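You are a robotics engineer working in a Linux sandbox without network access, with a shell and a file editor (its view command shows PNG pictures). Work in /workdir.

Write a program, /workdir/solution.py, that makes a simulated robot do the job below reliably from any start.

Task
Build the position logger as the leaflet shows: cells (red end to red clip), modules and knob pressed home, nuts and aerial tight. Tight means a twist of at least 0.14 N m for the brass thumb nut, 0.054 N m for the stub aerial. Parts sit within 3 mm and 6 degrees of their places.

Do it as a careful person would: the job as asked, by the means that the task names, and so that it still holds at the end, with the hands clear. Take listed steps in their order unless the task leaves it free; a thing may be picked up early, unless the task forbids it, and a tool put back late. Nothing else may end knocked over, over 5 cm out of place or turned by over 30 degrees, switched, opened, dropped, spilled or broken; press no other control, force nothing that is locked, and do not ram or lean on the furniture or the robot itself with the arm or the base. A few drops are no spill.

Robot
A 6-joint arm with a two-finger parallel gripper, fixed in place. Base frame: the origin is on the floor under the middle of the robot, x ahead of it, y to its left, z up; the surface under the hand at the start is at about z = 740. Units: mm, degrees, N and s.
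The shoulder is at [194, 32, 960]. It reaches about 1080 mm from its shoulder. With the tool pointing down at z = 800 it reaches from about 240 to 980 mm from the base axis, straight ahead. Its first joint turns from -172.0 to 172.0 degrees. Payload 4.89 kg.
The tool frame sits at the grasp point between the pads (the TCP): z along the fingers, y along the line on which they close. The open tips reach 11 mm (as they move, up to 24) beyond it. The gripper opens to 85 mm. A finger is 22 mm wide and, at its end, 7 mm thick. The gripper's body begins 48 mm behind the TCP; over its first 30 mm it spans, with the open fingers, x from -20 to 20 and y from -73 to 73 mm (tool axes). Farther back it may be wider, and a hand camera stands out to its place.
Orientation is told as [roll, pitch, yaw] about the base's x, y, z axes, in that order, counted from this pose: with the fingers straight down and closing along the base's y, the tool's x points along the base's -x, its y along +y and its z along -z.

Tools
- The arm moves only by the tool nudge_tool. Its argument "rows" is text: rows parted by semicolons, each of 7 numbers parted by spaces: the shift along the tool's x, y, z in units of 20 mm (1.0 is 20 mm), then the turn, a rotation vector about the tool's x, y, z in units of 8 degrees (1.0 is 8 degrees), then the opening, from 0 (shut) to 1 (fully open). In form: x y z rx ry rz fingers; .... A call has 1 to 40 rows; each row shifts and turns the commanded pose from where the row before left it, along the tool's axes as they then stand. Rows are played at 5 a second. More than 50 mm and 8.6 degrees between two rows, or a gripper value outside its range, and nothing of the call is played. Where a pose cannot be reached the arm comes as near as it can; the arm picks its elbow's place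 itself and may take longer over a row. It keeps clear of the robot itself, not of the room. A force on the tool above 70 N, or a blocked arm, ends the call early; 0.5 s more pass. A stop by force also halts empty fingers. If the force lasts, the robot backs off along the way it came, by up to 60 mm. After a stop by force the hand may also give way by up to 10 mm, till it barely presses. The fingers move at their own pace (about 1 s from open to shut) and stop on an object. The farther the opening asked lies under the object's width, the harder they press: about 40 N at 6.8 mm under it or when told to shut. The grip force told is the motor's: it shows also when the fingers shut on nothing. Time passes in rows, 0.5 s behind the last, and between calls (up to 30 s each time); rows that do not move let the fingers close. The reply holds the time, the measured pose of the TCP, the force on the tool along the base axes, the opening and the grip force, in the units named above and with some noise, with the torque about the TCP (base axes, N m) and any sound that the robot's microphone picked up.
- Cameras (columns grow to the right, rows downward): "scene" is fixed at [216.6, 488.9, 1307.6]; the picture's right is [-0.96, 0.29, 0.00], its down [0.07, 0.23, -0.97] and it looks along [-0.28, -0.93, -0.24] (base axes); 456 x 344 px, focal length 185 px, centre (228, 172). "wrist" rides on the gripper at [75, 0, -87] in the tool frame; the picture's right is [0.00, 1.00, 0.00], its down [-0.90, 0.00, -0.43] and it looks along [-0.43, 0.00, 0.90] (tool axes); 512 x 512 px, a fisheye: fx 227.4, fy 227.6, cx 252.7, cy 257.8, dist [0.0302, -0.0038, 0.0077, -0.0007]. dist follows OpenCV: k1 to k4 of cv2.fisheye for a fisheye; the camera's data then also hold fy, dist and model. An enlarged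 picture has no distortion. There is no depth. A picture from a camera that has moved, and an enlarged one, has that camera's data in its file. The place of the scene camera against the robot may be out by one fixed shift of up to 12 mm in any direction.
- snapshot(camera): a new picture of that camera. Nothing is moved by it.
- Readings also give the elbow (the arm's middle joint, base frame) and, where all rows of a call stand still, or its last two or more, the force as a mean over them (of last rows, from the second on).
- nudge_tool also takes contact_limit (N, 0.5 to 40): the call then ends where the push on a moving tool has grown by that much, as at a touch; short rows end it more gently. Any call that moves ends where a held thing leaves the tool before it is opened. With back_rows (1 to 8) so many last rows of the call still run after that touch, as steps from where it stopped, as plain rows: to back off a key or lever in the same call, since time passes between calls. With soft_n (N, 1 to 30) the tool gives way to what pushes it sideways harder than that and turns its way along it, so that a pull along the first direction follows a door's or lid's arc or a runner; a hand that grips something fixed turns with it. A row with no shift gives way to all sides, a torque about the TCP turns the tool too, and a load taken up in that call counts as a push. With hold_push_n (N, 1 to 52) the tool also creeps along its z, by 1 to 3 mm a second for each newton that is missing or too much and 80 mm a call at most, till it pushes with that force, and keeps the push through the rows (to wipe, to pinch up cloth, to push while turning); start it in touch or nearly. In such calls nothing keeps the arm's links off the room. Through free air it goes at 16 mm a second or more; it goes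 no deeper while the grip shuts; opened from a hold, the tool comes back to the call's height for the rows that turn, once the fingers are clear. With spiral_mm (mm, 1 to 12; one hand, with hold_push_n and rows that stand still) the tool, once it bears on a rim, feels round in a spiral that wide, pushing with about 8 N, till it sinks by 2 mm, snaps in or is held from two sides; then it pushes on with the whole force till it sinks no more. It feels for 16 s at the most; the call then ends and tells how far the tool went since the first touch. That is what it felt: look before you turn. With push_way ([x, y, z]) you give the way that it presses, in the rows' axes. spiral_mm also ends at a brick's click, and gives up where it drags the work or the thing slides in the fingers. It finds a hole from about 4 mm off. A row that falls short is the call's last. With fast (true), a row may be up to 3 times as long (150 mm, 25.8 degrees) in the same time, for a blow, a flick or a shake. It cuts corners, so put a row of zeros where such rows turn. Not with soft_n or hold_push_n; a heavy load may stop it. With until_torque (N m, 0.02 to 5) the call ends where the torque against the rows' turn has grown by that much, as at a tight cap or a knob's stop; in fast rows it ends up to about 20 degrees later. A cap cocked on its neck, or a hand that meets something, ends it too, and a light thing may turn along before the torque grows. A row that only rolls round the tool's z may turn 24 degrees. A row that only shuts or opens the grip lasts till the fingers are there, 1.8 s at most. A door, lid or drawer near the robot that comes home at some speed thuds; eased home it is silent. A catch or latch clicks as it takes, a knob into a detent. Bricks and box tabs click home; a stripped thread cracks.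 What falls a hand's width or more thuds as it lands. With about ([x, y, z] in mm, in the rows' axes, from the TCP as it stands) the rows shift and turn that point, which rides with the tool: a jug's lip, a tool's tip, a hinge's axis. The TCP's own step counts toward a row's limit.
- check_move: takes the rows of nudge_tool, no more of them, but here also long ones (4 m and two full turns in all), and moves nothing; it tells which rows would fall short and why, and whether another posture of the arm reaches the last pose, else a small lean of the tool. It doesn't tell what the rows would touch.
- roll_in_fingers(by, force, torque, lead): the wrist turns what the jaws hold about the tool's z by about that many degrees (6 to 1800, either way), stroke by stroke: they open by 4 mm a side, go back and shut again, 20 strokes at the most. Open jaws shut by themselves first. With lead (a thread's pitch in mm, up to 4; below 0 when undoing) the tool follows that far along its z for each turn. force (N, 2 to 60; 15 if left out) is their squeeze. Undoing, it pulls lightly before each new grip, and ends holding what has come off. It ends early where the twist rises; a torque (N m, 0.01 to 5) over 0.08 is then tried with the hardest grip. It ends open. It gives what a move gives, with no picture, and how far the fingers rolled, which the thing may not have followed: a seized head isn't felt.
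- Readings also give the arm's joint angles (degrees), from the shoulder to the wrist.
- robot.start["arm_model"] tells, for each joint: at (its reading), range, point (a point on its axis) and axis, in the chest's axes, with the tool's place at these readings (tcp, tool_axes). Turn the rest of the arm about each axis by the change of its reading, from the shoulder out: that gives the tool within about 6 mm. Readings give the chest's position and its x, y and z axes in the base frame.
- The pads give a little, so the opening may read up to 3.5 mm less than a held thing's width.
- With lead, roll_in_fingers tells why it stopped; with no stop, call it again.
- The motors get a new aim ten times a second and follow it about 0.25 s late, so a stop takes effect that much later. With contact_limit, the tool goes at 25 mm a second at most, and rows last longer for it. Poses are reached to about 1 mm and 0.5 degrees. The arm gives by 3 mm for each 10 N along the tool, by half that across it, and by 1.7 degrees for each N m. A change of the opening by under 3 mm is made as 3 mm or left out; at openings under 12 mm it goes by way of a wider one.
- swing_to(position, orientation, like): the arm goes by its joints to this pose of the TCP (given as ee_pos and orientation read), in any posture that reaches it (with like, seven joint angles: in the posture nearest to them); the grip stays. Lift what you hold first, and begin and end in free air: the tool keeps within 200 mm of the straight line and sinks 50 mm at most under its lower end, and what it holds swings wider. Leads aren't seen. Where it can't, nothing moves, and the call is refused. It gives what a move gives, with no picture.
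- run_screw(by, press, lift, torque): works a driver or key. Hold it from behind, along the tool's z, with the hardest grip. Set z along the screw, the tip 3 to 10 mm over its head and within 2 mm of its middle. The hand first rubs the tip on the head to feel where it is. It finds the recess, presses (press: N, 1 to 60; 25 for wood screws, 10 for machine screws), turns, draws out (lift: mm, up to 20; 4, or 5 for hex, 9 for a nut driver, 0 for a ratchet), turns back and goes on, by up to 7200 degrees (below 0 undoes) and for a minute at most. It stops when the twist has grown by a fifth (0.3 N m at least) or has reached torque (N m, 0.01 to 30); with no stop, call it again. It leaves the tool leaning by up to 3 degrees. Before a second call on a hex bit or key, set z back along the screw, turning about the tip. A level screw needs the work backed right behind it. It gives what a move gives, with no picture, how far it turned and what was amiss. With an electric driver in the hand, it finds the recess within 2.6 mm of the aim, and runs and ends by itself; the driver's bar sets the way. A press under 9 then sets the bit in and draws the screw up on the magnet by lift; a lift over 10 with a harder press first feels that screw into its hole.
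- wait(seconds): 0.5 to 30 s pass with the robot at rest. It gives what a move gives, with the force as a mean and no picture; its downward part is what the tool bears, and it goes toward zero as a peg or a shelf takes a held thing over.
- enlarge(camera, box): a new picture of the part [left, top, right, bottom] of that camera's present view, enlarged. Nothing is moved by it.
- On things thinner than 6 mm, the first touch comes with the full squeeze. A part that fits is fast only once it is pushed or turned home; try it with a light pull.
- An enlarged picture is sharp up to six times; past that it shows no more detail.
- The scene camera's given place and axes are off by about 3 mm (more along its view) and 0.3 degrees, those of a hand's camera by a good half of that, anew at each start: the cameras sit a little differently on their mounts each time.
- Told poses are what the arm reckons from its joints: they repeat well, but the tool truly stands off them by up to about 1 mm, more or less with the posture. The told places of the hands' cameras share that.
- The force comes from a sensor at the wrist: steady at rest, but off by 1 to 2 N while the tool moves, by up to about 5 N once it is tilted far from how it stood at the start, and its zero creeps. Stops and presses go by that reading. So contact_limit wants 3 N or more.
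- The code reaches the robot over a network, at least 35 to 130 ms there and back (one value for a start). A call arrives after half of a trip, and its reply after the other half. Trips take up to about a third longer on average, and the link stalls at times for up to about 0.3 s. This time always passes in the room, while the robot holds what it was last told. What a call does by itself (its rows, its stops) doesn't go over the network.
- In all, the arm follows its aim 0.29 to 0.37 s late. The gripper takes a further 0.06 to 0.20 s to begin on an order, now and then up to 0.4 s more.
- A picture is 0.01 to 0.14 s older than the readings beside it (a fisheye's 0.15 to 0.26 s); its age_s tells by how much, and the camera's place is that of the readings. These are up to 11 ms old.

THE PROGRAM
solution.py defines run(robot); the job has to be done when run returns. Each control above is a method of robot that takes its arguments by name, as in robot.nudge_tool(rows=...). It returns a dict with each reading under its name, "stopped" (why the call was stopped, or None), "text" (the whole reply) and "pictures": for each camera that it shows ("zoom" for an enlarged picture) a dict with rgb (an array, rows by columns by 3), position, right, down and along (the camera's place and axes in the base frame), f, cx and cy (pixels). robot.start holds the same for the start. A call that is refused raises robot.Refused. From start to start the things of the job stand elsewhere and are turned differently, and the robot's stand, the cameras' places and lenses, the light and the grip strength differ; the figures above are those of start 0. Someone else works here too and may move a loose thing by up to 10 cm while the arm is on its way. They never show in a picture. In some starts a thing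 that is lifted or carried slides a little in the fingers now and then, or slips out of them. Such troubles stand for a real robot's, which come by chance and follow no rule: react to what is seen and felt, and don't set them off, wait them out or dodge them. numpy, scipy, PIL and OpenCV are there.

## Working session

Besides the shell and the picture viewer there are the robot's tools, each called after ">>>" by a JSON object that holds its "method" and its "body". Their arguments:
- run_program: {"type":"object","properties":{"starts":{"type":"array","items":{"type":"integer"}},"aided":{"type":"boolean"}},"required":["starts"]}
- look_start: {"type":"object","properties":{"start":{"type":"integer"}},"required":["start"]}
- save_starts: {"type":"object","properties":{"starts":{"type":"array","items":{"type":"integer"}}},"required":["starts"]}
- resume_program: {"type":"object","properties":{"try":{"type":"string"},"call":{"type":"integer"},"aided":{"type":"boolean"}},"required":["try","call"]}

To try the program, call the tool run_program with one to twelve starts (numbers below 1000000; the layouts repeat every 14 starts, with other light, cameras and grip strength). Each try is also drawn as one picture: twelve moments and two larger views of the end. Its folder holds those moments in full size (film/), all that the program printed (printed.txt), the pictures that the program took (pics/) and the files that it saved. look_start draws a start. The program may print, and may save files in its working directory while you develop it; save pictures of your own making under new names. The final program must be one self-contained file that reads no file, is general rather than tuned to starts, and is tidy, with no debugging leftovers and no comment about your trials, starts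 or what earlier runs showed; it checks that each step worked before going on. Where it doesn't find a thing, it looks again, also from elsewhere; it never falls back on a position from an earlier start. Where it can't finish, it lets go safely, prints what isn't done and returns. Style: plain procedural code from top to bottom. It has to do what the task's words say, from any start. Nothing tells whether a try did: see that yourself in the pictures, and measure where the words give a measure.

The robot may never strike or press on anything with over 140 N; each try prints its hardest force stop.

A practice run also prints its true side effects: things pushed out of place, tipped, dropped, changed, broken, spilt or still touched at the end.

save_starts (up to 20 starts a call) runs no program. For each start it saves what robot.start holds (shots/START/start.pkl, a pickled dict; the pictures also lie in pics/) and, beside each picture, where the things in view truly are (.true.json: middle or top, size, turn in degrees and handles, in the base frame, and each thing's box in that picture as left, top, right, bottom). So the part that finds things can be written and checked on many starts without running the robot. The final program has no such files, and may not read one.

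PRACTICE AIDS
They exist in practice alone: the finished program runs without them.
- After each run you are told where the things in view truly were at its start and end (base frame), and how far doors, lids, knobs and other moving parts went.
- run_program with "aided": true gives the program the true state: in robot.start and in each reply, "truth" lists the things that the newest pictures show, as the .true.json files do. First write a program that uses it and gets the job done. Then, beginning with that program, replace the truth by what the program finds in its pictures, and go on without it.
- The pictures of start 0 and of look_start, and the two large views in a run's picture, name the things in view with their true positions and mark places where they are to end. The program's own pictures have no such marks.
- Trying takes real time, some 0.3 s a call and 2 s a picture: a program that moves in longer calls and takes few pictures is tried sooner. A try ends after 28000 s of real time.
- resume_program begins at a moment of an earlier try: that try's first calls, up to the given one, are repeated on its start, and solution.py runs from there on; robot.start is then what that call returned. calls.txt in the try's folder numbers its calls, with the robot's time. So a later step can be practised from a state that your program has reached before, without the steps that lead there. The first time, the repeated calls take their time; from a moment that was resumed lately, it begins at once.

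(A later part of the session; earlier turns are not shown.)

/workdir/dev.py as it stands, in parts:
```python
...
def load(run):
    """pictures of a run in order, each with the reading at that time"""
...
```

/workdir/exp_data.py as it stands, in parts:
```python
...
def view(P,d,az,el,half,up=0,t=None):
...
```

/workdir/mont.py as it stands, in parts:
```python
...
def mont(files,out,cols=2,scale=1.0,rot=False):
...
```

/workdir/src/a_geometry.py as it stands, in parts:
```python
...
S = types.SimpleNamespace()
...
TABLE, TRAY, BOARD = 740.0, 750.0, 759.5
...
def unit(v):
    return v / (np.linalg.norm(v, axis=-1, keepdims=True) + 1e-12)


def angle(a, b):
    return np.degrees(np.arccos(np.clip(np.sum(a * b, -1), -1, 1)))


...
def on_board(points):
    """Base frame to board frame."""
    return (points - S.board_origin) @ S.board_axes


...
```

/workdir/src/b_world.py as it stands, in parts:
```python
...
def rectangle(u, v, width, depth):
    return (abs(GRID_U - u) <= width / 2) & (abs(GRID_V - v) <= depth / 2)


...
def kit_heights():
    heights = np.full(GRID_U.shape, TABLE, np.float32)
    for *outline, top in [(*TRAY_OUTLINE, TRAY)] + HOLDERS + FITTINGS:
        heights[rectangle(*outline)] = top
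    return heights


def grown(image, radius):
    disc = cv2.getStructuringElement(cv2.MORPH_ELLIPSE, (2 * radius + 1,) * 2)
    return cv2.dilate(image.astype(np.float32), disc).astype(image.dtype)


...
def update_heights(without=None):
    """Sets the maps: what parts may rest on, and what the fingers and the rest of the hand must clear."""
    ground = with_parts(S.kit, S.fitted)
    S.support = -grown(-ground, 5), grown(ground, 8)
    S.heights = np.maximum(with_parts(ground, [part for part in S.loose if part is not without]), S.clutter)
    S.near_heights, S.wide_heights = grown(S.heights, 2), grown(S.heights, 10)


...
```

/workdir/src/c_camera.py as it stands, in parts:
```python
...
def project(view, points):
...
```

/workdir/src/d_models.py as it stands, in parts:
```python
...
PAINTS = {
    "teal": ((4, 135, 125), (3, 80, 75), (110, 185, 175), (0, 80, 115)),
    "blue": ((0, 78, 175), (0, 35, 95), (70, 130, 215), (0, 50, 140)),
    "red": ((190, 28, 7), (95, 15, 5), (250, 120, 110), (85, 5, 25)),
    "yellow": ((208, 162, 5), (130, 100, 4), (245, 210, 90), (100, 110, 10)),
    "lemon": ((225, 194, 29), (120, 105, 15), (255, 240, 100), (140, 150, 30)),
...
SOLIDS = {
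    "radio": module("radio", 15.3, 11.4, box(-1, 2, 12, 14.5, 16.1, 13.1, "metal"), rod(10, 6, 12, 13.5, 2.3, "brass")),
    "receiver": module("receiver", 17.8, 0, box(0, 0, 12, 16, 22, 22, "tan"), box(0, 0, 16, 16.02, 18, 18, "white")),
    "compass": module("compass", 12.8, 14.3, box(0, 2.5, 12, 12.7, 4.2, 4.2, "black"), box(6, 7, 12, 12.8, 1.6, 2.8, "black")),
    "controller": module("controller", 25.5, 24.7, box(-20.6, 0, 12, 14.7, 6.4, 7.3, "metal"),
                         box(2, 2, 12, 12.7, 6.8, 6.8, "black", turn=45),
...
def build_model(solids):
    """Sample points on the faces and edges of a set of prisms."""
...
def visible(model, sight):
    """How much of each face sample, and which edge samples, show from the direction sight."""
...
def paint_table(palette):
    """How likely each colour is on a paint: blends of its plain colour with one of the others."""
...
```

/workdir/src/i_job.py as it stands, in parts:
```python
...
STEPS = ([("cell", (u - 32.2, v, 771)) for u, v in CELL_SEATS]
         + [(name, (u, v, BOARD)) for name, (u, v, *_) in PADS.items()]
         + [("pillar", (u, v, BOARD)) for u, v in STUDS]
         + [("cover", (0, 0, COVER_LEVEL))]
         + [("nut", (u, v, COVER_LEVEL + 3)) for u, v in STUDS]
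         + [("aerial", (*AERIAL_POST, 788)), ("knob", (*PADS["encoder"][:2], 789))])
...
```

```bash
cd /workdir && cat runs/014_start2/out.txt | cut -c1-220
```

```text
0 0s board 0.75 496.00 -410.00 270 
2 6s board 0.80 499.00 -410.00 270 
18 37s board 0.82 [ 500.37 -409.84    0.66  270.02] [-0.68  0.34 -0.83  0.03 -0.26 -0.13] 
54 91s identify [ -70.7  -116.08  758.  ] cell [ -71.1 -116.   758.2] tilt 90 s679 e0.60 c0.31 lead 679 [o001]
60 103s identify [208.29   0.24 758.  ] encoder [215.1   1.1 758.3] tilt 109 s392 e0.47 c0.26 lead 392 [o002]
66 114s identify [321.94 -64.81 747.99] radio [321.8 -64.5 746.9] tilt 2 s1168 e0.72 c1.54 lead 1168 [o003]
72 127s identify [ -69.6  -161.82  757.95] cell [ -69.6 -161.9  758.5] tilt 89 s605 e0.63 c0.17 lead 605 [o004]
78 140s identify [ 212.65 -217.63  747.94] receiver [ 213.  -215.9  747.7] tilt 1 s1276 e0.57 c1.75 lead 604 [o005]
84 151s identify [ 330.16 -168.05  747.94] nut [ 331.2 -168.7  746.3] tilt 3 s669 e0.53 c2.00 lead 669 [o006]
90 163s identify [  58.81 -121.    758.  ] pillar [  58.8 -120.9  761.2] tilt 180 s312 e0.60 c1.17 lead 312 [o007]
96 174s identify [  21.57 -222.72  747.91] nut [  21.8 -222.6  749.1] tilt 90 s560 e0.49 c1.56 lead 560 [o008]
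102 185s identify [  73.53 -181.54  757.89] nut [  73.7 -181.9  756.6] tilt 1 s726 e0.53 c2.24 lead 726 [o009]
108 198s identify [-239.14  -56.72  757.84] knob [-239.1  -20.1  765.9] tilt 99 s-208 e0.01 c-0.15 lead -208 [o010]
114 209s identify [-128.96 -225.22  747.89] nut [-128.6 -225.3  749.6] tilt 90 s596 e0.49 c1.77 lead 596 [o011]
120 222s identify [131.41 -34.99 757.79] compass [131.8 -35.7 755.7] tilt 0 s844 e0.64 c1.56 lead 844 [o012]
126 233s identify [ 130.59 -232.48  747.84] knob [ 130.8 -232.8  747.2] tilt 1 s517 e0.57 c1.29 lead 517 [o013]
132 244s identify [  28.37 -122.24  757.96] pillar [  29.7 -121.9  761.2] tilt 180 s319 e0.61 c1.20 lead 319 [o014]
138 254s identify [191.41 105.52 747.74] charger [191.3 106.  749.4] tilt 71 s340 e0.51 c0.46 lead 340 [o015]
144 265s identify [ 218.84 -177.16  757.9 ] pillar [ 217.8 -173.8  761. ] tilt 179 s340 e0.58 c1.46 lead 340 [o016]
150 275s identify [ 176.13 -159.76  757.68] aerial [ 179.8 -172.8  777.4] tilt 1 s417 e0.48 c0.91 lead 417 [o017]
156 286s identify [ -11.93 -174.76  757.63] pillar [  -9.2 -177.   761. ] tilt 179 s360 e0.59 c1.58 lead 360 [o018]
162 297s identify [317.2  100.88 747.24] screen [318.  100.  746.7] tilt 37 s903 e0.64 c0.34 lead 903 [o019]
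168 305s identify [222.47  94.76 747.01] controller [227.2  92.5 749. ] tilt 85 s-725 e0.26 c-1.92 lead -725 [o020]
174 315s identify [312.55 -87.81 747.27] controller [310.6 -75.1 755.3] tilt 61 s-637 e0.05 c-1.46 lead -637 [o021]
180 324s identify [262.81 107.27 747.64] controller [262.4 109.  745.6] tilt 52 s866 e0.43 c1.43 lead 866 [o022]
186 332s identify [244.54  94.2  747.1 ] handle [256.2 100.6 756.1] tilt 158 s-786 e0.17 c-0.86 lead -786 [o023]
192 341s identify [-74.92 182.76 747.28] handle [-55.6 194.8 758.1] tilt 36 s-616 e0.24 c-1.26 lead -616 [o024]
198 350s identify [267.96 191.98 746.53] handle [277.  198.3 752.7] tilt 84 s-1521 e0.05 c-1.93 lead -1521 [o025]
204 360s identify [-150.17  186.23  747.18] handle [-158.2  215.3  784.9] tilt 11 s-923 e0.04 c-1.00 lead -923 [o026]
210 369s identify [353.36 101.74 747.25] handle [356.3  96.4 748.3] tilt 79 s-1067 e0.15 c-1.94 lead -1067 [o027]
216 381s identify [-237.71  -83.62  757.21] handle [-239.9  -84.1  761.8] tilt 13 s-993 e0.18 c-1.55 lead -993 [o028]
216 381s survey 28 ['cover'] 
278 462s identify [-240.85  -62.14  757.95] handle [-236.4  -65.   772.9] tilt 1 s-243 e0.44 c-0.82 lead -243 [o029]
284 472s identify [-224.26 -126.82  757.6 ] handle [-238.3 -120.   762.8] tilt 175 s-777 e0.25 c-1.45 lead -777 [o030]
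290 481s identify [ 74.93  87.15 757.68] handle [ 75.6  89.5 765.1] tilt 4 s-829 e0.33 c-1.80 lead -829 [o031]
296 492s identify [-225.13 -158.37  757.49] handle [-234.4 -121.7  763.4] tilt 166 s-696 e0.21 c-1.19 lead -696 [o032]
302 501s identify [-192.61 -160.12  757.42] handle [-174.6 -113.6  785.2] tilt 89 s-597 e-0.00 c-0.32 lead -597 [o033]
308 510s identify [-73.01  84.44 757.5 ] handle [-67.1  87.6 762.3] tilt 165 s-922 e0.29 c-1.82 lead -922 [o034]
314 519s identify [241.85  94.2  747.29] handle [260.1 102.6 744.6] tilt 37 s-752 e0.21 c-0.80 lead -752 [o035]
320 527s identify [302.38  89.25 757.75] handle [321.8 105.5 744.8] tilt 100 s-535 e0.24 c-0.23 lead -535 [o036]
326 538s identify [-240.4   -47.94  757.68] handle [-238.2  -58.4  771. ] tilt 18 s-784 e0.28 c-1.39 lead -784 [o037]
332 547s identify [-229.75  -38.61  757.51] handle [-237.2  -62.   764.6] tilt 5 s-719 e0.28 c-1.28 lead -719 [o038]
338 556s identify [-141.5   205.83  747.32] handle [-143.4  206.   752.7] tilt 173 s-1184 e0.22 c-1.95 lead -1184 [o039]
344 565s identify [361.64  98.5  747.24] handle [359.4  95.2 744.9] tilt 84 s-1129 e0.13 c-1.93 lead -1129 [o040]
350 574s identify [181.46 152.62 747.31] handle [184.2 161.  751.3] tilt 3 s-1024 e0.28 c-1.91 lead -1024 [o041]
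356 582s identify [271.75 191.49 746.05] handle [265.4 196.7 747.9] tilt 85 s-1286 e0.02 c-2.00 lead -1286 [o042]
356 582s survey 14 ['cover'] 
356 582s STEP 0 cell real 460 
362 595s identify [ -71.12 -115.97  758.22] cell [ -70.9 -115.9  758.2] tilt 90 s655 e0.58 c0.31 lead 727 [o043]
362 595s pick lean 0.21 width 18.30 opening 26.30 cost 0.66 grasp [-18.14   0.    32.  ] 
370 606s gap 18.30 F [-1.2, -0.7, 1.2] 
372 607s !! nudge_tool stopped in row 5: the held thing left the tool; the commanded pose is now the measured one [] [-59.06 -50.66 833.74] [0.0, -0.5, 0.7] 0.00 
372 609s TROUBLE cell the part left the fingers 
380 621s identify [ -69.6  -161.87  758.51] cell [ -69.8 -161.9  758.5] tilt 88 s595 e0.63 c0.16 lead 769 [o044]
380 621s pick lean 1.50 width 18.30 opening 26.30 cost 0.95 grasp [-18.14   0.    32.  ] 
384 631s gap 18.30 F [-1.4, -0.1, 1.7] 
387 639s in hand cell [-0.34  0.25  3.48] turn 0.41 edge 0.59 gap 18.30 [o045]
390 643s    touch [ 0.17  0.24 12.59] F [0.2, -1.0, -0.2] gap 18.30 
391 646s    push 20 [ 0.07 -0.66  0.69] F [-5.6, 4.1, 17.3] gap 18.00 heard: snap 
392 648s    unload [ 0.17 -0.36  0.79] F [-2.4, -2.2, 1.0] gap 18.00 
401 660s seated cell [-1.    0.05 -1.  ] tilt 0.18 edge 0.54 col 1.24 snap True [o046]
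401 660s STEP 1 cell real 529 
437 711s identify [ -71.3  -116.09  757.99] cell [ -72.  -116.2  758.2] tilt 90 s1730 e0.64 c1.59 lead 1730 [o047]
443 720s identify [-239.15  -56.96  757.84] handle [-236.7  -65.1  773.5] tilt 1 s-289 e0.42 c-0.87 lead -289 [o048]
449 730s identify [ 79.74  87.43 757.44] handle [ 89.9  89.7 764.8] tilt 4 s-862 e0.30 c-1.79 lead -862 [o049]
455 738s identify [233.75  94.4  747.06] handle [261.8 101.3 755.3] tilt 160 s-640 e0.16 c-0.80 lead -640 [o050]
461 745s identify [301.57  91.27 757.24] handle [318.4 109.1 744.6] tilt 104 s-507 e0.25 c-0.18 lead -507 [o051]
467 754s identify [199.5  184.15 747.27] handle [189.8 203.5 768.9] tilt 114 s-933 e0.01 c-1.33 lead -933 [o052]
473 762s identify [ 59.79 185.45 747.26] handle [ 57.5 186.3 750.6] tilt 176 s-1153 e0.23 c-1.97 lead -1153 [o053]
479 770s identify [-71.1  186.17 747.25] handle [-46.3 187.3 763.2] tilt 55 s-604 e0.21 c-1.43 lead -604 [o054]
485 779s identify [272.81 200.89 746.48] handle [276.1 210.4 754.5] tilt 89 s-1475 e0.02 c-1.99 lead -1475 [o055]
491 790s identify [-237.83  -83.67  757.2 ] handle [-236.9  -71.1  774.8] tilt 174 s-885 e0.20 c-1.35 lead -885 [o056]
497 800s identify [353.73 100.37 747.24] handle [357.1  96.3 747.3] tilt 78 s-1101 e0.14 c-1.93 lead -1101 [o057]
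497 800s survey 11 ['cover'] 
559 883s identify [-240.61  -61.83  757.95] handle [-237.4  -65.2  764.3] tilt 8 s-430 e0.24 c-0.71 lead -430 [o058]
565 892s identify [-225.57 -126.66  757.6 ] handle [-237.6 -121.9  764. ] tilt 166 s-734 e0.23 c-1.30 lead -734 [o059]
571 902s identify [ 74.44  87.98 757.92] handle [ 73.8  90.  765.2] tilt 6 s-787 e0.36 c-1.78 lead -787 [o060]
577 912s identify [-226.51 -158.37  757.49] handle [-230.6 -147.9  775.8] tilt 95 s-1082 e0.06 c-1.93 lead -1082 [o061]
583 922s identify [-194.12 -160.58  757.43] handle [-170.4  -86.2  783.4] tilt 159 s-462 e-0.00 c-0.04 lead -462 [o062]
589 931s identify [241.32  94.2  747.28] handle [264.1 101.1 750. ] tilt 129 s-846 e0.07 c-0.66 lead -846 [o063]
595 939s identify [298.58  92.76 757.3 ] handle [316.3 104.5 754.2] tilt 88 s-263 e0.25 c-0.17 lead -263 [o064]
601 950s identify [-240.49  -48.14  757.68] handle [-238.   -59.9  770.3] tilt 12 s-713 e0.30 c-1.30 lead -713 [o065]
607 959s identify [-229.54  -38.56  757.51] handle [-240.9  -59.2  761.4] tilt 16 s-667 e0.32 c-1.31 lead -667 [o066]
613 970s identify [361.24  98.16 747.23] handle [358.2  95.4 747.9] tilt 83 s-1068 e0.18 c-1.93 lead -1068 [o067]
619 978s identify [281.2  204.1  745.99] handle [281.1 206.7 753.3] tilt 72 s-1351 e0.02 c-2.00 lead -1351 [o068]
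619 978s survey 11 ['cover'] 
625 991s identify [ -71.96 -116.19  758.24] cell [ -72.  -116.2  758.5] tilt 90 s1767 e0.65 c1.63 lead 911 [o069]
625 991s pick lean 0.31 width 18.30 opening 26.30 cost 0.99 grasp [-18.14   0.    32.  ] 
632 1004s gap 18.00 F [-1.6, -0.9, 0.1] 
635 1008s in hand cell [-1.62 -0.05  2.62] turn -2.10 edge 0.55 gap 18.00 [o070]
641 1017s    touch [-0.83  0.12 13.69] F [0.7, 2.0, 0.8] gap 18.00 
642 1020s    spiral [-1.83 -0.88  0.39] F [1.2, -2.0, 2.2] gap 18.00 the tool went since the first touch: [-0.8, 0.6, -12.5] heard: snap stopped in row 4: it sank and bears again, or is held from two sides; the commanded
643 1022s    unload [-1.83 -0.88  0.39] F [1.4, -1.8, -1.2] gap 18.00 
652 1034s seated cell [-1.12  0.09  0.12] tilt 1.14 edge 0.54 col 1.09 snap True [o071]
652 1034s STEP 2 radio real 840 
658 1042s identify [321.84 -64.54 746.88] radio [321.9 -64.8 746.8] tilt 1 s1198 e0.74 c1.55 lead 638 [o072]
658 1042s set down: tilt 0.00 lean 15.00 room 5.41 at [-152.  -31.  750.] 
658 1042s pick lean 18.67 width 22.00 opening 33.83 cost 6.05 grasp [ 5.43  0.   31.41] 
665 1054s gap 21.90 F [0.7, -1.1, -0.1] 
668 1061s in hand radio [-1.66 -0.01  2.33] turn -3.80 edge 0.49 gap 21.90 [o073]
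669 1066s down [ 2.33 -0.31 15.93] touch [1.5, -0.4, 0.2] 
678 1078s identify [-151.86  -28.84  772.73] radio [-153.3  -27.   771.8] tilt 1 s1095 e0.69 c1.56 lead 577 [o074]
678 1078s pick lean 0.00 width 22.00 opening 30.00 cost 0.50 grasp [ 0.    0.   31.82] 
685 1090s gap 21.90 F [1.0, -0.6, 0.5] 
688 1095s in hand radio [-1.54  0.4   3.02] turn -3.17 edge 0.57 gap 21.90 [o075]
694 1103s    touch [-0.24 -0.09  6.81] F [0.6, -0.8, 1.4] gap 21.90 
695 1111s    spiral [-1.54 -1.59  4.21] F [1.6, -1.8, 2.2] gap 21.90 the tool went since the first touch: [-1.7, 1.4, -1.6] stopped in row 4: it sank and bears again, or is held from two sides; the commanded pose is now 
696 1113s    push 20 [-1.14 -1.69  2.91] F [-0.7, 2.8, 19.0] gap 21.90 
697 1116s    push 32 [-0.74 -1.39 -1.29] F [-4.0, 5.3, 30.1] gap 21.90 heard: snap 
698 1118s    unload [-0.74 -1.39 -1.29] F [0.6, -4.4, 0.6] gap 21.90 
707 1129s seated radio [-0.11 -0.48 -0.11] tilt 0.94 edge 0.60 col 0.34 snap True [o076]
707 1129s STEP 3 receiver real 957 
713 1139s identify [ 213.03 -215.88  747.66] receiver [ 212.8 -215.5  747.8] tilt 1 s1459 e0.65 c1.84 lead 915 [o077]
713 1139s set down: tilt 0.00 lean 15.00 room 5.41 at [-152.  -31.  750.] 
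713 1139s pick lean 17.96 width 26.00 opening 34.00 cost 6.42 grasp [-5.36  0.   31.17] 
719 1149s gap 25.50 F [0.1, -1.8, 0.5] 
722 1155s in hand receiver [-6.16  2.27 10.34] turn 2.43 edge 0.42 gap 25.50 [o078]
723 1162s down [ 1.48 -0.86 15.37] touch [1.0, 0.6, -0.4] 
732 1174s identify [-151.16  -29.63  773.29] receiver [-149.6  -30.9  772.8] tilt 0 s1338 e0.56 c2.03 lead 629 [o079]
732 1174s pick lean 0.00 width 26.00 opening 34.00 cost 0.27 grasp [ 0.    0.   29.67] 
739 1186s gap 26.10 F [1.4, -0.1, 0.5] 
742 1192s in hand receiver [-2.13  0.07  2.8 ] turn -2.26 edge 0.56 gap 26.10 [o080]
748 1200s    touch [-0.44 -0.68  9.36] F [1.1, -0.2, 0.5] gap 26.10 
749 1211s    spiral [ 0.36 -0.98  5.06] F [1.6, -0.7, 2.6] gap 26.10 the tool went since the first touch: [-0.4, -0.2, -2.2] stopped in row 4: it sank and bears again, or is held from two sides; the commanded pose is now
749 1211s TROUBLE receiver the receiver did not enter its seat 
750 1213s set down: tilt 0.00 lean 0.00 room 6.00 at [-152.  -31.  750.] 
752 1218s in hand receiver [-2.34  0.18  2.71] turn -1.16 edge 0.53 gap 26.10 [o081]
753 1219s down [-1.03 -0.15 14.81] touch [1.1, -0.3, 1.1] 
762 1232s identify [-151.82  -31.95  772.82] receiver [-151.9  -31.6  772.6] tilt 0 s1422 e0.60 c2.07 lead 655 [o082]
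762 1232s pick lean 0.00 width 26.00 opening 34.00 cost 0.26 grasp [ 0.    0.   29.67] 
769 1243s gap 26.10 F [1.3, -1.3, 0.9] 
772 1250s in hand receiver [-6.7  -0.6   9.92] turn -3.00 edge 0.51 gap 26.10 [o083]
778 1257s    touch [ 0.86 -0.38  8.26] F [-2.4, 0.3, 1.9] gap 26.10 
779 1269s    spiral [-0.74 -1.88  4.76] F [2.5, -1.4, 1.9] gap 26.10 the tool went since the first touch: [-1.6, 1.3, -3.3] stopped in row 4: it sank and bears again, or is held from two sides; the commanded pose is now 
779 1269s TROUBLE receiver the receiver did not enter its seat 
780 1270s set down: tilt 0.00 lean 0.00 room 6.77 at [-152.  -31.  750.] 
782 1276s in hand receiver [-1.05 -0.03  1.21] turn -0.25 edge 0.54 gap 26.10 [o084]
783 1277s down [-0.5   0.02 14.34] touch [1.2, -1.7, 0.6] 
792 1290s identify [-151.97  -31.56  772.35] receiver [-152.3  -31.3  773.1] tilt 1 s1402 e0.59 c2.06 lead 491 [o085]
792 1290s pick lean 0.00 width 26.00 opening 34.00 cost 0.26 grasp [ 0.    0.   29.67] 
799 1302s gap 26.10 F [1.3, -1.2, 0.4] 
802 1308s in hand receiver [-7.04 -0.71  8.93] turn -7.79 edge 0.51 gap 26.10 [o086]
803 1309s TROUBLE receiver the part met something above its seat 
804 1310s set down: tilt 0.00 lean 0.00 room 6.54 at [-152.  -31.  750.] 
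806 1315s in hand receiver [-2.02  0.3   3.1 ] turn -2.18 edge 0.56 gap 26.10 [o087]
807 1317s down [ 0.35  0.17 15.28] touch [1.0, -1.1, -0.1] 
816 1329s identify [-152.09  -30.57  773.29] receiver [-152.2  -30.6  773. ] tilt 1 s1441 e0.61 c2.07 lead 621 [o088]
816 1329s pick lean 0.00 width 26.00 opening 34.00 cost 0.26 grasp [ 0.    0.   29.67] 
820 1337s gap 26.10 F [0.7, -1.4, 1.1] 
823 1343s in hand receiver [-6.92 -0.71  8.03] turn -6.70 edge 0.51 gap 26.10 [o089]
828 1350s    touch [ 0.46 -0.58  8.66] F [-1.2, -0.2, 1.6] gap 26.10 
829 1356s    spiral [ 0.56 -0.78  4.26] F [1.2, -1.6, 2.1] gap 26.10 the tool went since the first touch: [0.1, -0.6, -2.2] stopped in row 4: it sank and bears again, or is held from two sides; the commanded pose is now 
830 1358s    push 20 [ 0.76 -0.88 -0.84] F [-2.6, 2.2, 19.9] gap 26.10 heard: snap 
831 1361s    unload [ 0.76 -0.88 -0.84] F [0.8, -1.3, 1.0] gap 26.10 
840 1374s seated receiver [ 0.83 -0.22 -0.17] tilt 0.67 edge 0.55 col 1.85 snap True [o090]
840 1374s STEP 4 compass real 1268 
842 1378s END 4 
```

```bash
cd /workdir && cat mont.py | head -20; python mont.py v/m.jpg 2 0.8 runs/014_start2/o010.jpg runs/014_start2/o029.jpg runs/014_start1/o007.jpg runs/014_start2/o019.jpg runs/014_start2/o015.jpg runs/014_start2/o002.jpg; python mont.py v/m2.jpg 4 1 runs/014_start2/o045.jpg runs/014_start2/o075.jpg runs/014_start2/o078.jpg runs/014_start2/o080.jpg runs/014_start1/o028.jpg runs/014_start1/o030.jpg runs/014_start1/o035.jpg runs/014_start1/o025.jpg
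```

```text
import sys,cv2,numpy as np
def mont(files,out,cols=2,scale=1.0,rot=False):
    ims=[cv2.imread(f) if isinstance(f,str) else f for f in files]
    h=max(i.shape[0] for i in ims);w=max(i.shape[1] for i in ims)
    o=[]
    for f,i in zip(files,ims):
        if rot: i=i[::-1,::-1]
        c=np.zeros((h,w,3),np.uint8);c[:i.shape[0],:i.shape[1]]=i
        if isinstance(f,str): cv2.putText(c,f.split('/')[-1],(3,12),0,0.4,(0,255,255),1)
        o.append(c)
    while len(o)%cols:o.append(np.zeros((h,w,3),np.uint8))
    M=np.vstack([np.hstack(o[k:k+cols]) for k in range(0,len(o),cols)])
    if scale!=1: M=cv2.resize(M,None,fx=scale,fy=scale,interpolation=cv2.INTER_CUBIC if scale>1 else cv2.INTER_AREA)
    cv2.imwrite(out,M)
if __name__=='__main__':
    mont(sys.argv[4:],sys.argv[1],int(sys.argv[2]),abs(float(sys.argv[3])),float(sys.argv[3])<0)
```

View /workdir/v/m.jpg

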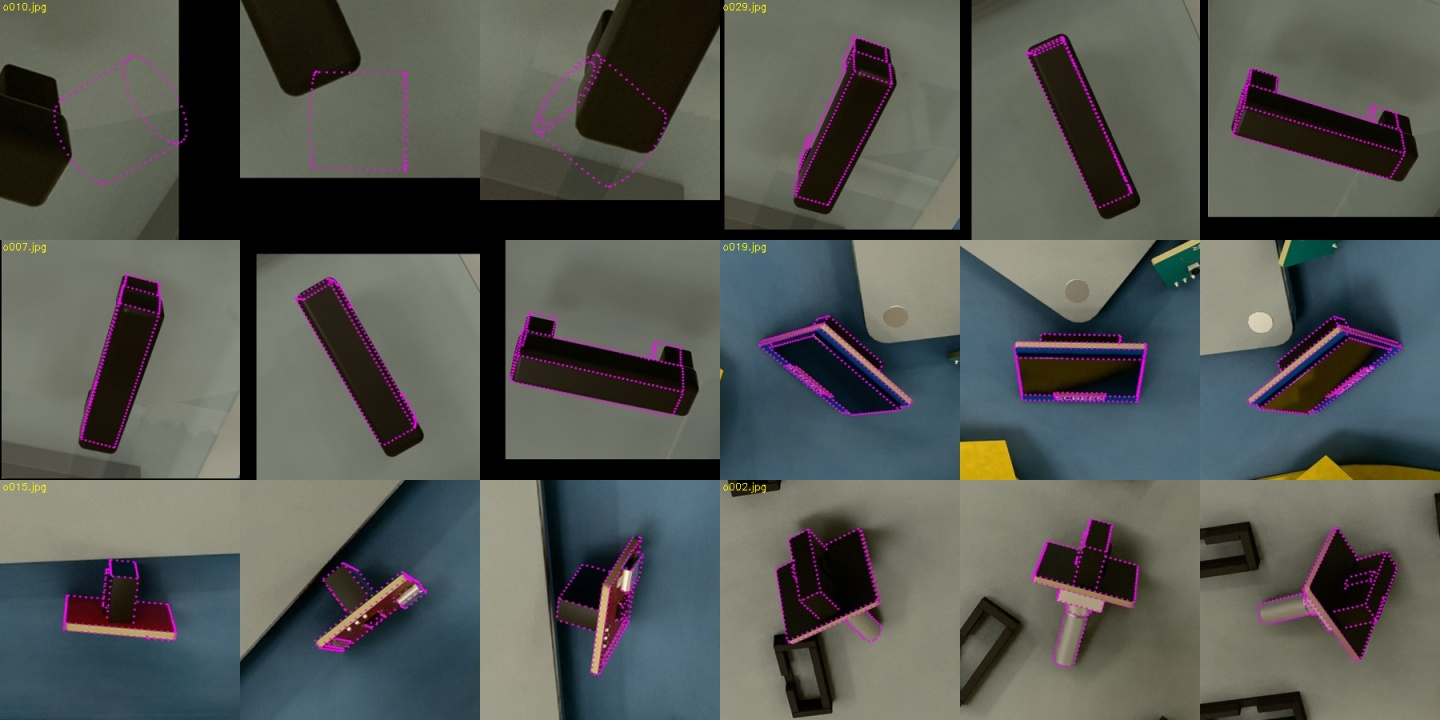

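View /workdir/v/m2.jpg

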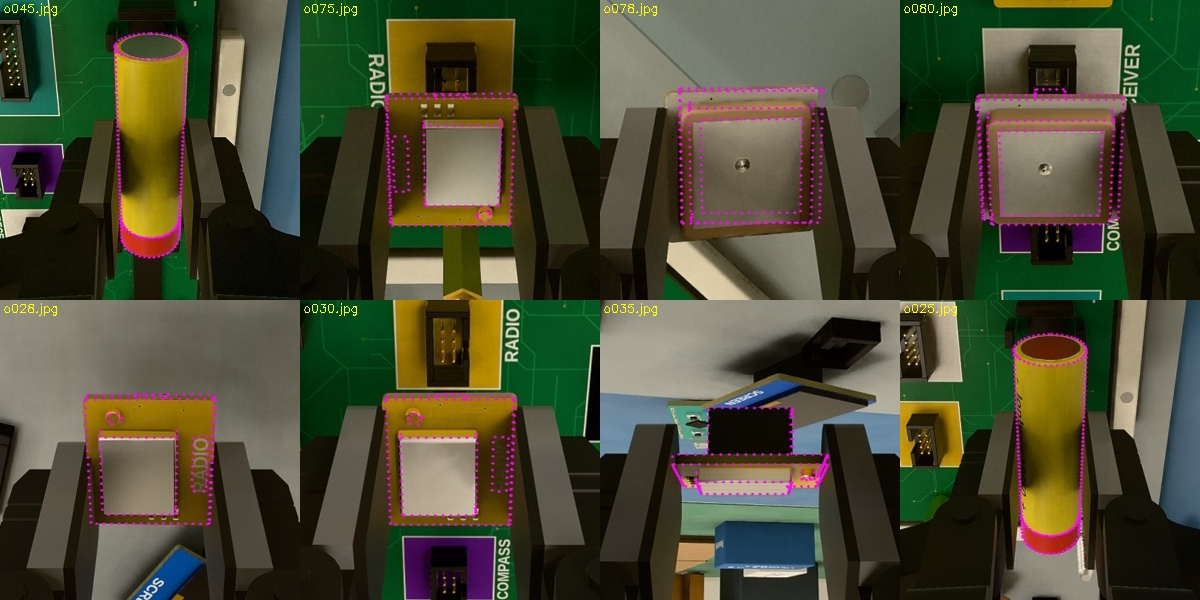

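```bash
cd /workdir && ls runs/014_start2 | head -30 | tr '\n' ' '; ls runs/014_start2/pics | head -8; ls runs/014_start2/pics | wc -l; head -5 runs/014_start2/calls.txt | cut -c1-200; cat vis.py; cat t15.py; cat t11.py; nproc
```

```text
calls.txt film film.png fits.pkl map216.png map356.png map497.png map619.png o001.jpg o002.jpg o003.jpg o004.jpg o005.jpg o006.jpg o007.jpg o008.jpg o009.jpg o010.jpg o011.jpg o012.jpg o013.jpg o014.jpg o015.jpg o016.jpg o017.jpg o018.jpg o019.jpg o020.jpg o021.jpg o022.jpg 000_scene.json
000_scene.png
000_wrist.json
000_wrist.png
003_zoom.json
003_zoom.png
005_zoom.json
005_zoom.png
688
1 5.7 s nudge_tool
2 5.8 s enlarge
3 8.9 s nudge_tool
4 9.0 s enlarge
5 13.9 s nudge_tool
import glob
for f in sorted(glob.glob('/workdir/src/[a-g]_*.py')): exec(compile(open(f).read(),f,'exec'))
from dev import pics,load
from mont import mont
import pickle,time
np.set_printoptions(precision=2,suppress=True,linewidth=200)
def setup(s):
    S.mount,b,S.camera_shift=pickle.load(open('/workdir/v/cal.pkl','rb'))[s]; set_board(*b)
def prep():
    S.paints={k:paint_table(v) for k,v in PAINTS.items()}
    class M(dict):
        def __missing__(self,k): self[k]=build_model(SOLIDS[k]); return self[k]
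    S.models=M()
prep()
S.kit=kit_heights();S.fitted=[];S.loose=[];S.clutter=S.kit*0;update_heights()
_setup=setup
def setup(s):
    _setup(s); c=calibrated(pics(s,'board')[0]); u,v=np.meshgrid(np.arange(-20,130,3.),np.arange(-130,-90,3.))
    m=np.median(sample(c['rgb'],project(c,world(u,v,750))).reshape(-1,3),0); S.white_balance=m.mean()/m
def kind_of(n): return [k for k in SOLIDS if k in n][0]
def draw(view,pose,half=None,size=300,kind=None):
    m=S.models[kind or pose.kind]; c=project(view,pose.middle); half=half or (m.radius+5)*view['f']/np.linalg.norm(pose.middle-view['eye']); k=size/2/half
    im=cv2.warpAffine(view['rgb'][:,:,::-1].copy(),np.array([[k,0,size/2-k*c[0]],[0,k,size/2-k*c[1]]]),(size,size),flags=cv2.INTER_CUBIC)
    e=visible(m,unit(view['eye']-pose.middle)@pose.axes)[1]>0
    for p in (project(view,m.edges[e]@pose.axes.T+pose.origin)-c)*k+size/2: cv2.circle(im,(int(p[0]*4),int(p[1]*4)),3,(255,0,255),-1,cv2.LINE_AA,2)
    return im
def groups(s,name):
    P=pics(s,'part',name); return [(P[i]['tag'][1],[calibrated(p) for p in P[i:i+3]]) for i in range(0,len(P),3)]
from vis import *
import sys
rng=np.random.default_rng(0)
K=[k for k in SOLIDS if k!='cover']
for k in K: S.models[k]
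for s in [int(a) for a in sys.argv[1:]]:
    setup(s)
    for t,V in groups(s,''):
        if 'cover' in t['name']: continue
        t0=time.time(); mid=np.array(t['centre'])+rng.normal(size=3)*3
        P=sorted([measure(k,V,mid,False) for k in K],key=lambda p:-p.score)
        r=[p for p in P if p.kind==kind_of(t['name'])][0]
        print(s,r.kind,'t%d'%t['tilt'],'OK ' if P[0] is r else 'BAD','%.0f c%.2f e%.2f d%.1f'%(r.score,r.colour,r.edge,np.linalg.norm(r.middle-t['centre'])),'|',' '.join('%s %.0f c%.2f e%.2f'%(p.kind,p.score,p.colour,p.edge) for p in P[:3] if p is not r),'%.1fs'%(time.time()-t0))
from vis import *
import sys
def params(sol):
    c=sol[0]; return np.array([*c.mean(0),sol[1],sol[2],*np.ptp(c,axis=0)])
for name in sys.argv[1].split(','):
    m=S.models[name]; sols=SOLIDS[name]; P0=np.array([params(s) for s in sols]); E=m.edges
    # owner of each edge sample
    own=np.zeros(len(E),int); best=np.full(len(E),9.)
    for i,(n,l) in enumerate(m.hulls):
        d=np.sort(E@n.T-l,1); e=abs(d[:,-1])+abs(d[:,-2])+0.001*(d[:,-1]>1e-6)*100; own[e<best-1e-6]=i; best=np.minimum(best,e)
    p=P0[own]; loc=np.c_[(E[:,:2]-p[:,:2])/p[:,4:],(E[:,2]-p[:,2])/(p[:,3]-p[:,2])]
    dE=np.zeros((len(E),3,6)); dE[:,0,0]=dE[:,1,1]=1; dE[:,2,2]=1-loc[:,2]; dE[:,2,3]=loc[:,2]; dE[:,0,4]=loc[:,0]; dE[:,1,5]=loc[:,1]
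    thin=(p[:,3]-p[:,2])<0.1; dE[thin,2,2]=0; dE[thin,2,3]=1
    R=[r for r in pickle.load(open(f'v/fit_{name}.pkl','rb')) if r[2].edge>0.4 and (m.round or abs((heading(r[2].axes[:,0])-r[1]['yaw']+180)%360-180)<10)]
    obs=[];last=None;zs=[]
    for j,(s,t,q) in enumerate(R):
        if s!=last: setup(s); G=groups(s,name); last=s
        for v in [g[1] for g in G if g[0]==t][0]:
            k=np.flatnonzero(visible(m,unit(v['eye']-q.middle)@q.axes)[1]>0.3)
            W=E[k]@q.axes.T+q.origin; n=unit(np.cross(m.tangents[k]@q.axes.T,W-v['eye'])); st=np.linspace(-.9,.9,37)
            pr=sample(np.log(cv2.GaussianBlur(v['rgb'].astype(np.float32),(0,0),0.8)+60),project(v,W[:,None]+st[:,None]*n[:,None]))
            g=np.linalg.norm(pr[:,2:]-pr[:,:-2],axis=-1); a=g.argmax(1); ok=(g.max(1)>0.03)&(a>0)&(a<34)
            obs.append((j,k[ok],st[1:-1][a][ok],n[ok]@q.axes))
    NS=P0.size; A=[];b=[]
    for j,k,d,n in obs:
        M=np.zeros((len(k),NS+6*len(R))); M[:,NS+6*j:NS+6*j+6]=np.c_[n,np.cross(E[k],n)/15]
        for c in range(6): M[np.arange(len(k)),own[k]*6+c]=(dE[k,:,c]*n).sum(1)
        A.append(M);b.append(d)
    A=np.concatenate(A);b=np.concatenate(b); x=np.zeros(A.shape[1]); pri=np.full(A.shape[1],1.); pri[[0,1,3]]=1e6
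    for it in range(12):
        w=1/(1+((A@x-b)/0.15)**2)**2; x=np.linalg.solve((A.T*w)@A+np.diag(pri),A.T@(w*b))
    print(name); 
    for i,s_ in enumerate(sols): print('  ',s_[3][:5].ljust(5),(P0[i]+x[6*i:6*i+6]).round(1),x[6*i:6*i+6].round(1))
    z=[q.origin[2]+x[NS+6*j+2]-S2[2]-t['foot_top_z'][0] for j,(s,t,q) in enumerate(R) if t['tilt']==0 and q.axes[2,2]>.9 for S2 in [pickle.load(open('v/cal.pkl','rb'))[s][1]]]
    if z: print('   origin above ground',np.mean(z).round(2),np.std(z).round(2))
2
```

```bash
cd /workdir && cat > rp.py <<'E'
"""replay of run logs"""
import glob,json,pickle,time,os,sys
for f in sorted(glob.glob('/workdir/src/[a-i]_*.py')): exec(compile(''.join(l for l in open(f) if not l.rstrip().endswith('#D')),f,'exec'))
from mont import mont
np.set_printoptions(precision=2,suppress=True,linewidth=200)
S.paints={k:paint_table(v) for k,v in PAINTS.items()}
class M(dict):
    def __missing__(self,k): self[k]=build_model(SOLIDS[k]); return self[k]
S.models=M(); S.kit=kit_heights(); S.kinds=[k for k,_ in STEPS]
S.board_area = grown((S.kit >= BOARD) & rectangle(0, 0, 240, 170), 5)
def state(run,step=0):
    kept,calls=pickle.load(open(f'/workdir/runs/{run}/step{step}.pkl','rb'))
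    kept['clutter']=cv2.imdecode(kept['clutter'],-1).astype(np.float32); vars(S).update(kept); update_heights()
def fits(run,tag=None,kind=None,calls=None):
    state(run)
    d=f'/workdir/runs/{run}'
    idx={}
    for f in glob.glob(d+'/pics/*_zoom.json'):
        j=json.load(open(f)); idx[int(os.path.basename(f).split('_')[0])]=f[:-5]+'.png'
    ks=sorted(idx)
    for call,t,views,pose,held,meas in pickle.load(open(d+'/fits.pkl','rb')):
        if tag and not t.startswith(tag) or kind and pose['kind'] not in kind.split() or calls and call not in calls: continue
        mine=[k for k in ks if k<=call][-len(views):]
        V=[dict(v,rgb=cv2.imread(idx[k])[:,:,::-1].copy()) for v,k in zip(views,mine)]
        yield types.SimpleNamespace(call=call,tag=t,views=V,pose=types.SimpleNamespace(**pose),held=held and types.SimpleNamespace(**held),tool=meas)
def draw(view,pose,half=None,size=300,kind=None):
    m=S.models[kind or pose.kind]; c=project(view,pose.middle); half=half or min((m.radius+5)*view['f']/np.linalg.norm(pose.middle-view['eye']),256); k=size/2/half
    im=cv2.warpAffine(view['rgb'][:,:,::-1].copy(),np.array([[k,0,size/2-k*c[0]],[0,k,size/2-k*c[1]]]),(size,size),flags=cv2.INTER_CUBIC)
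    e=visible(m,unit(view['eye']-pose.middle)@pose.axes)[1]>0
    for p in ((project(view,m.edges[e]@pose.axes.T+pose.origin)-c)*k+size/2)[::2]: cv2.circle(im,(int(p[0]*4),int(p[1]*4)),3,(255,0,255),-1,cv2.LINE_AA,2)
    return im
def describe(p):
    return f"{p.kind} {on_board(p.middle).round(1)} tilt {angle(p.axes[:, 2], Z):.0f} s{p.score:.0f} e{p.edge:.2f} c{p.colour:.2f} lead {getattr(p,'lead',0):.0f}"
E
cat > t18.py <<'E'
from rp import *
ims=[]
for run,calls in (('014_start1',[90]),('014_start2',[278])):
    for f in fits(run,calls=calls):
        for v in f.views: ims.append(np.clip(v['rgb'][:,:,::-1]*2.0,0,255).astype(np.uint8))
mont(ims,'v/m.jpg',3,0.9)
ims=[cv2.imread(f'runs/014_start1/pics/{k:03d}_zoom.png') for k in (92,94,96)]
mont(ims,'v/m2.jpg',3,1)
E
python t18.py
```

```text
Traceback (most recent call last):
  File "/workdir/t18.py", line 1, in <module>
    from rp import *
  File "/workdir/rp.py", line 3, in <module>
    for f in sorted(glob.glob('/workdir/src/[a-i]_*.py')): exec(compile(''.join(l for l in open(f) if not l.rstrip().endswith('#D')),f,'exec'))
                                                                ~~~~~~~^^^^^^^^^^^^^^^^^^^^^^^^^^^^^^^^^^^^^^^^^^^^^^^^^^^^^^^^^^^^^^^^^^^^^^^
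  File "/workdir/src/i_job.py", line 161
    S.board_area = grown((S.kit >= BOARD) & rectangle(0, 0, 240, 170), 5)
                                                               ^
IndentationError: unindent does not match any outer indentation level
```

View /workdir/v/m.jpg

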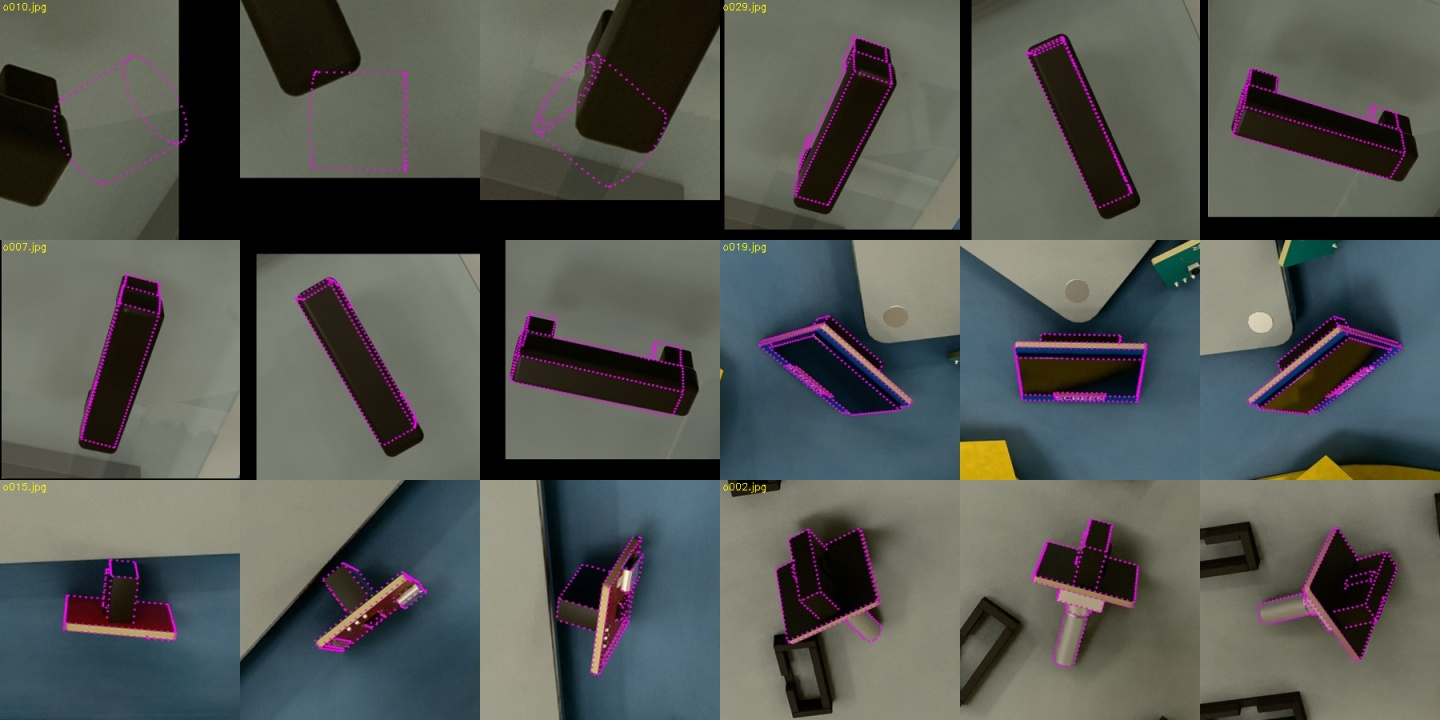

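View /workdir/v/m2.jpg

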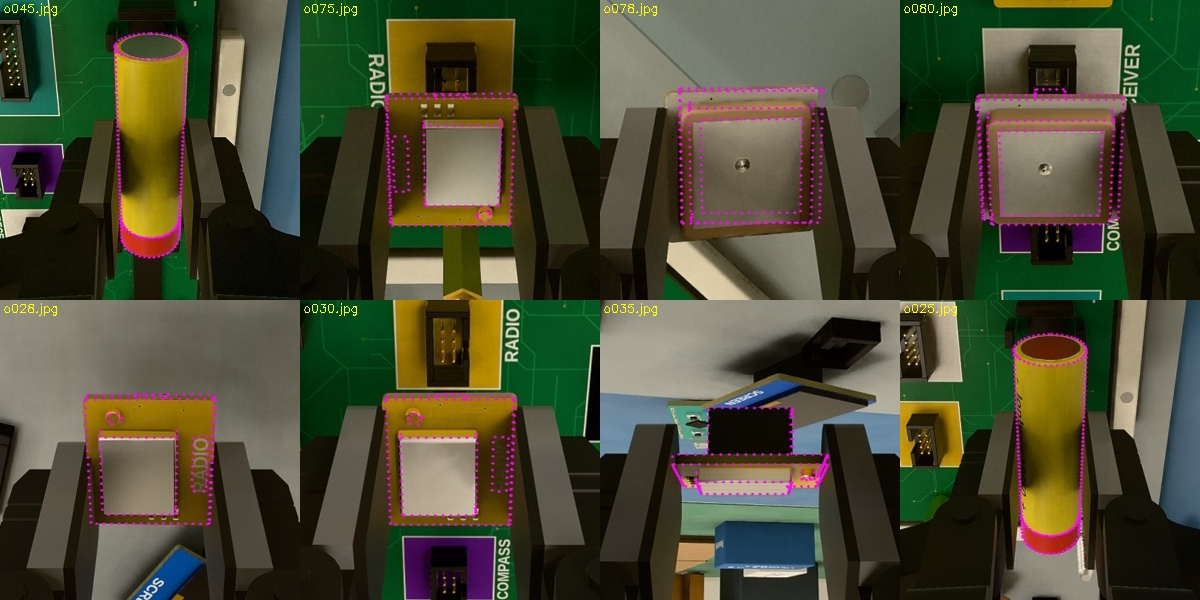

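```bash
cd /workdir && sed -i "s/''.join(l for l in open(f) if not l.rstrip().endswith('#D'))/''.join('\\\\n' if l.rstrip().endswith('#D') else l.replace('#F ','') for l in open(f))/" rp.py && sed -n 3p rp.py && python t18.py && python -c "
from mont import mont
import cv2,numpy as np
a=cv2.imread('v/m.jpg');b=cv2.imread('v/m2.jpg');b=cv2.resize(b,(a.shape[1],int(b.shape[0]*a.shape[1]/b.shape[1])));cv2.imwrite('v/m.jpg',np.vstack([a,b]))"
```

```text
for f in sorted(glob.glob('/workdir/src/[a-i]_*.py')): exec(compile(''.join('\n' if l.rstrip().endswith('#D') else l.replace('#F ','') for l in open(f)),f,'exec'))[ WARN:0@3.756] global loadsave.cpp:275 findDecoder imread_('runs/014_start1/pics/094_zoom.png'): can't open/read file: check file path/integrity
[ WARN:0@3.756] global loadsave.cpp:275 findDecoder imread_('runs/014_start1/pics/096_zoom.png'): can't open/read file: check file path/integrity
Traceback (most recent call last):
  File "/workdir/t18.py", line 8, in <module>
    mont(ims,'v/m2.jpg',3,1)
    ~~~~^^^^^^^^^^^^^^^^^^^^
  File "/workdir/mont.py", line 4, in mont
    h=max(i.shape[0] for i in ims);w=max(i.shape[1] for i in ims)
  File "/workdir/mont.py", line 4, in <genexpr>
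    h=max(i.shape[0] for i in ims);w=max(i.shape[1] for i in ims)
          ^^^^^^^
AttributeError: 'NoneType' object has no attribute 'shape'
```

```bash
cd /workdir && ls runs/014_start1/pics | grep zoom.png | tr '\n' ' ' | cut -c1-900; echo; sed -n 84,98p runs/014_start1/calls.txt; ls runs/014_start1/pics | sed 's/.*_//' | sort | uniq -c
```

```text
003_zoom.png 005_zoom.png 008_zoom.png 010_zoom.png 013_zoom.png 015_zoom.png 018_zoom.png 020_zoom.png 023_zoom.png 026_zoom.png 028_zoom.png 030_zoom.png 033_zoom.png 036_zoom.png 038_zoom.png 040_zoom.png 043_zoom.png 045_zoom.png 047_zoom.png 050_zoom.png 052_zoom.png 055_zoom.png 057_zoom.png 060_zoom.png 062_zoom.png 065_zoom.png 067_zoom.png 070_zoom.png 072_zoom.png 075_zoom.png 078_zoom.png 080_zoom.png 082_zoom.png 085_zoom.png 087_zoom.png 090_zoom.png 092_zoom.png 095_zoom.png 097_zoom.png 100_zoom.png 102_zoom.png 104_zoom.png 107_zoom.png 109_zoom.png 111_zoom.png 114_zoom.png 116_zoom.png 118_zoom.png 121_zoom.png 123_zoom.png 125_zoom.png 128_zoom.png 130_zoom.png 132_zoom.png 135_zoom.png 137_zoom.png 139_zoom.png 142_zoom.png 144_zoom.png 146_zoom.png 148_zoom.png 151_zoom.png 153_zoom.png 155_zoom.png 157_zoom.png 160_zoom.png 162_zoom.png 164_zoom.png 166_zoom.png 169

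84 152.4 s enlarge
85 157.7 s nudge_tool
86 157.8 s enlarge
87 160.7 s nudge_tool
88 160.8 s enlarge
89 164.5 s nudge_tool
90 164.6 s enlarge
91 169.1 s nudge_tool
92 169.1 s enlarge
93 171.8 s nudge_tool
94 171.9 s enlarge
95 175.0 s nudge_tool
96 175.1 s enlarge
97 178.6 s nudge_tool
98 178.7 s enlarge
      1 scene.json
      1 scene.png
      1 wrist.json
      1 wrist.png
    155 zoom.json
    155 zoom.png
```

```bash
cd /workdir && cat runs/014_start1/pics/090_zoom.json; python - <<'E'
s=open('rp.py').read()
s=s.replace("""        j=json.load(open(f)); idx[int(os.path.basename(f).split('_')[0])]=f[:-5]+'.png'
    ks=sorted(idx)
""","""        idx[int(os.path.basename(f).split('_')[0])]=f[:-5]+'.png'
    shots=[int(l.split()[0]) for l in open(d+'/calls.txt') if 'enlarge' in l]
    files=[idx[k] for k in sorted(idx)]
    idx=dict(zip(shots[::-1],files[::-1])); ks=sorted(idx)
""")
open('rp.py','w').write(s)
s=open('t18.py').read()
s=s.replace("ims=[cv2.imread(f'runs/014_start1/pics/{k:03d}_zoom.png') for k in (92,94,96)]\nmont(ims,'v/m2.jpg',3,1)\n","")
s=s.replace("mont(ims,'v/m.jpg',3,0.9)","ims+=[cv2.imread(f'runs/014_start1/pics/{k:03d}_zoom.png') for k in (111,114,116)]\nmont(ims,'v/m.jpg',3,0.8)")
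open('t18.py','w').write(s)
E
python t18.py
```

```text
{"position": [167.1, -462.1, 919.7], "right": [0.3717, 0.9283, 0.0059], "down": [0.759, -0.3075, 0.574], "along": [0.5346, -0.2089, -0.8188], "f": 1207.6, "cx": 254.2, "cy": 254.8, "age_s": 0.193}
```

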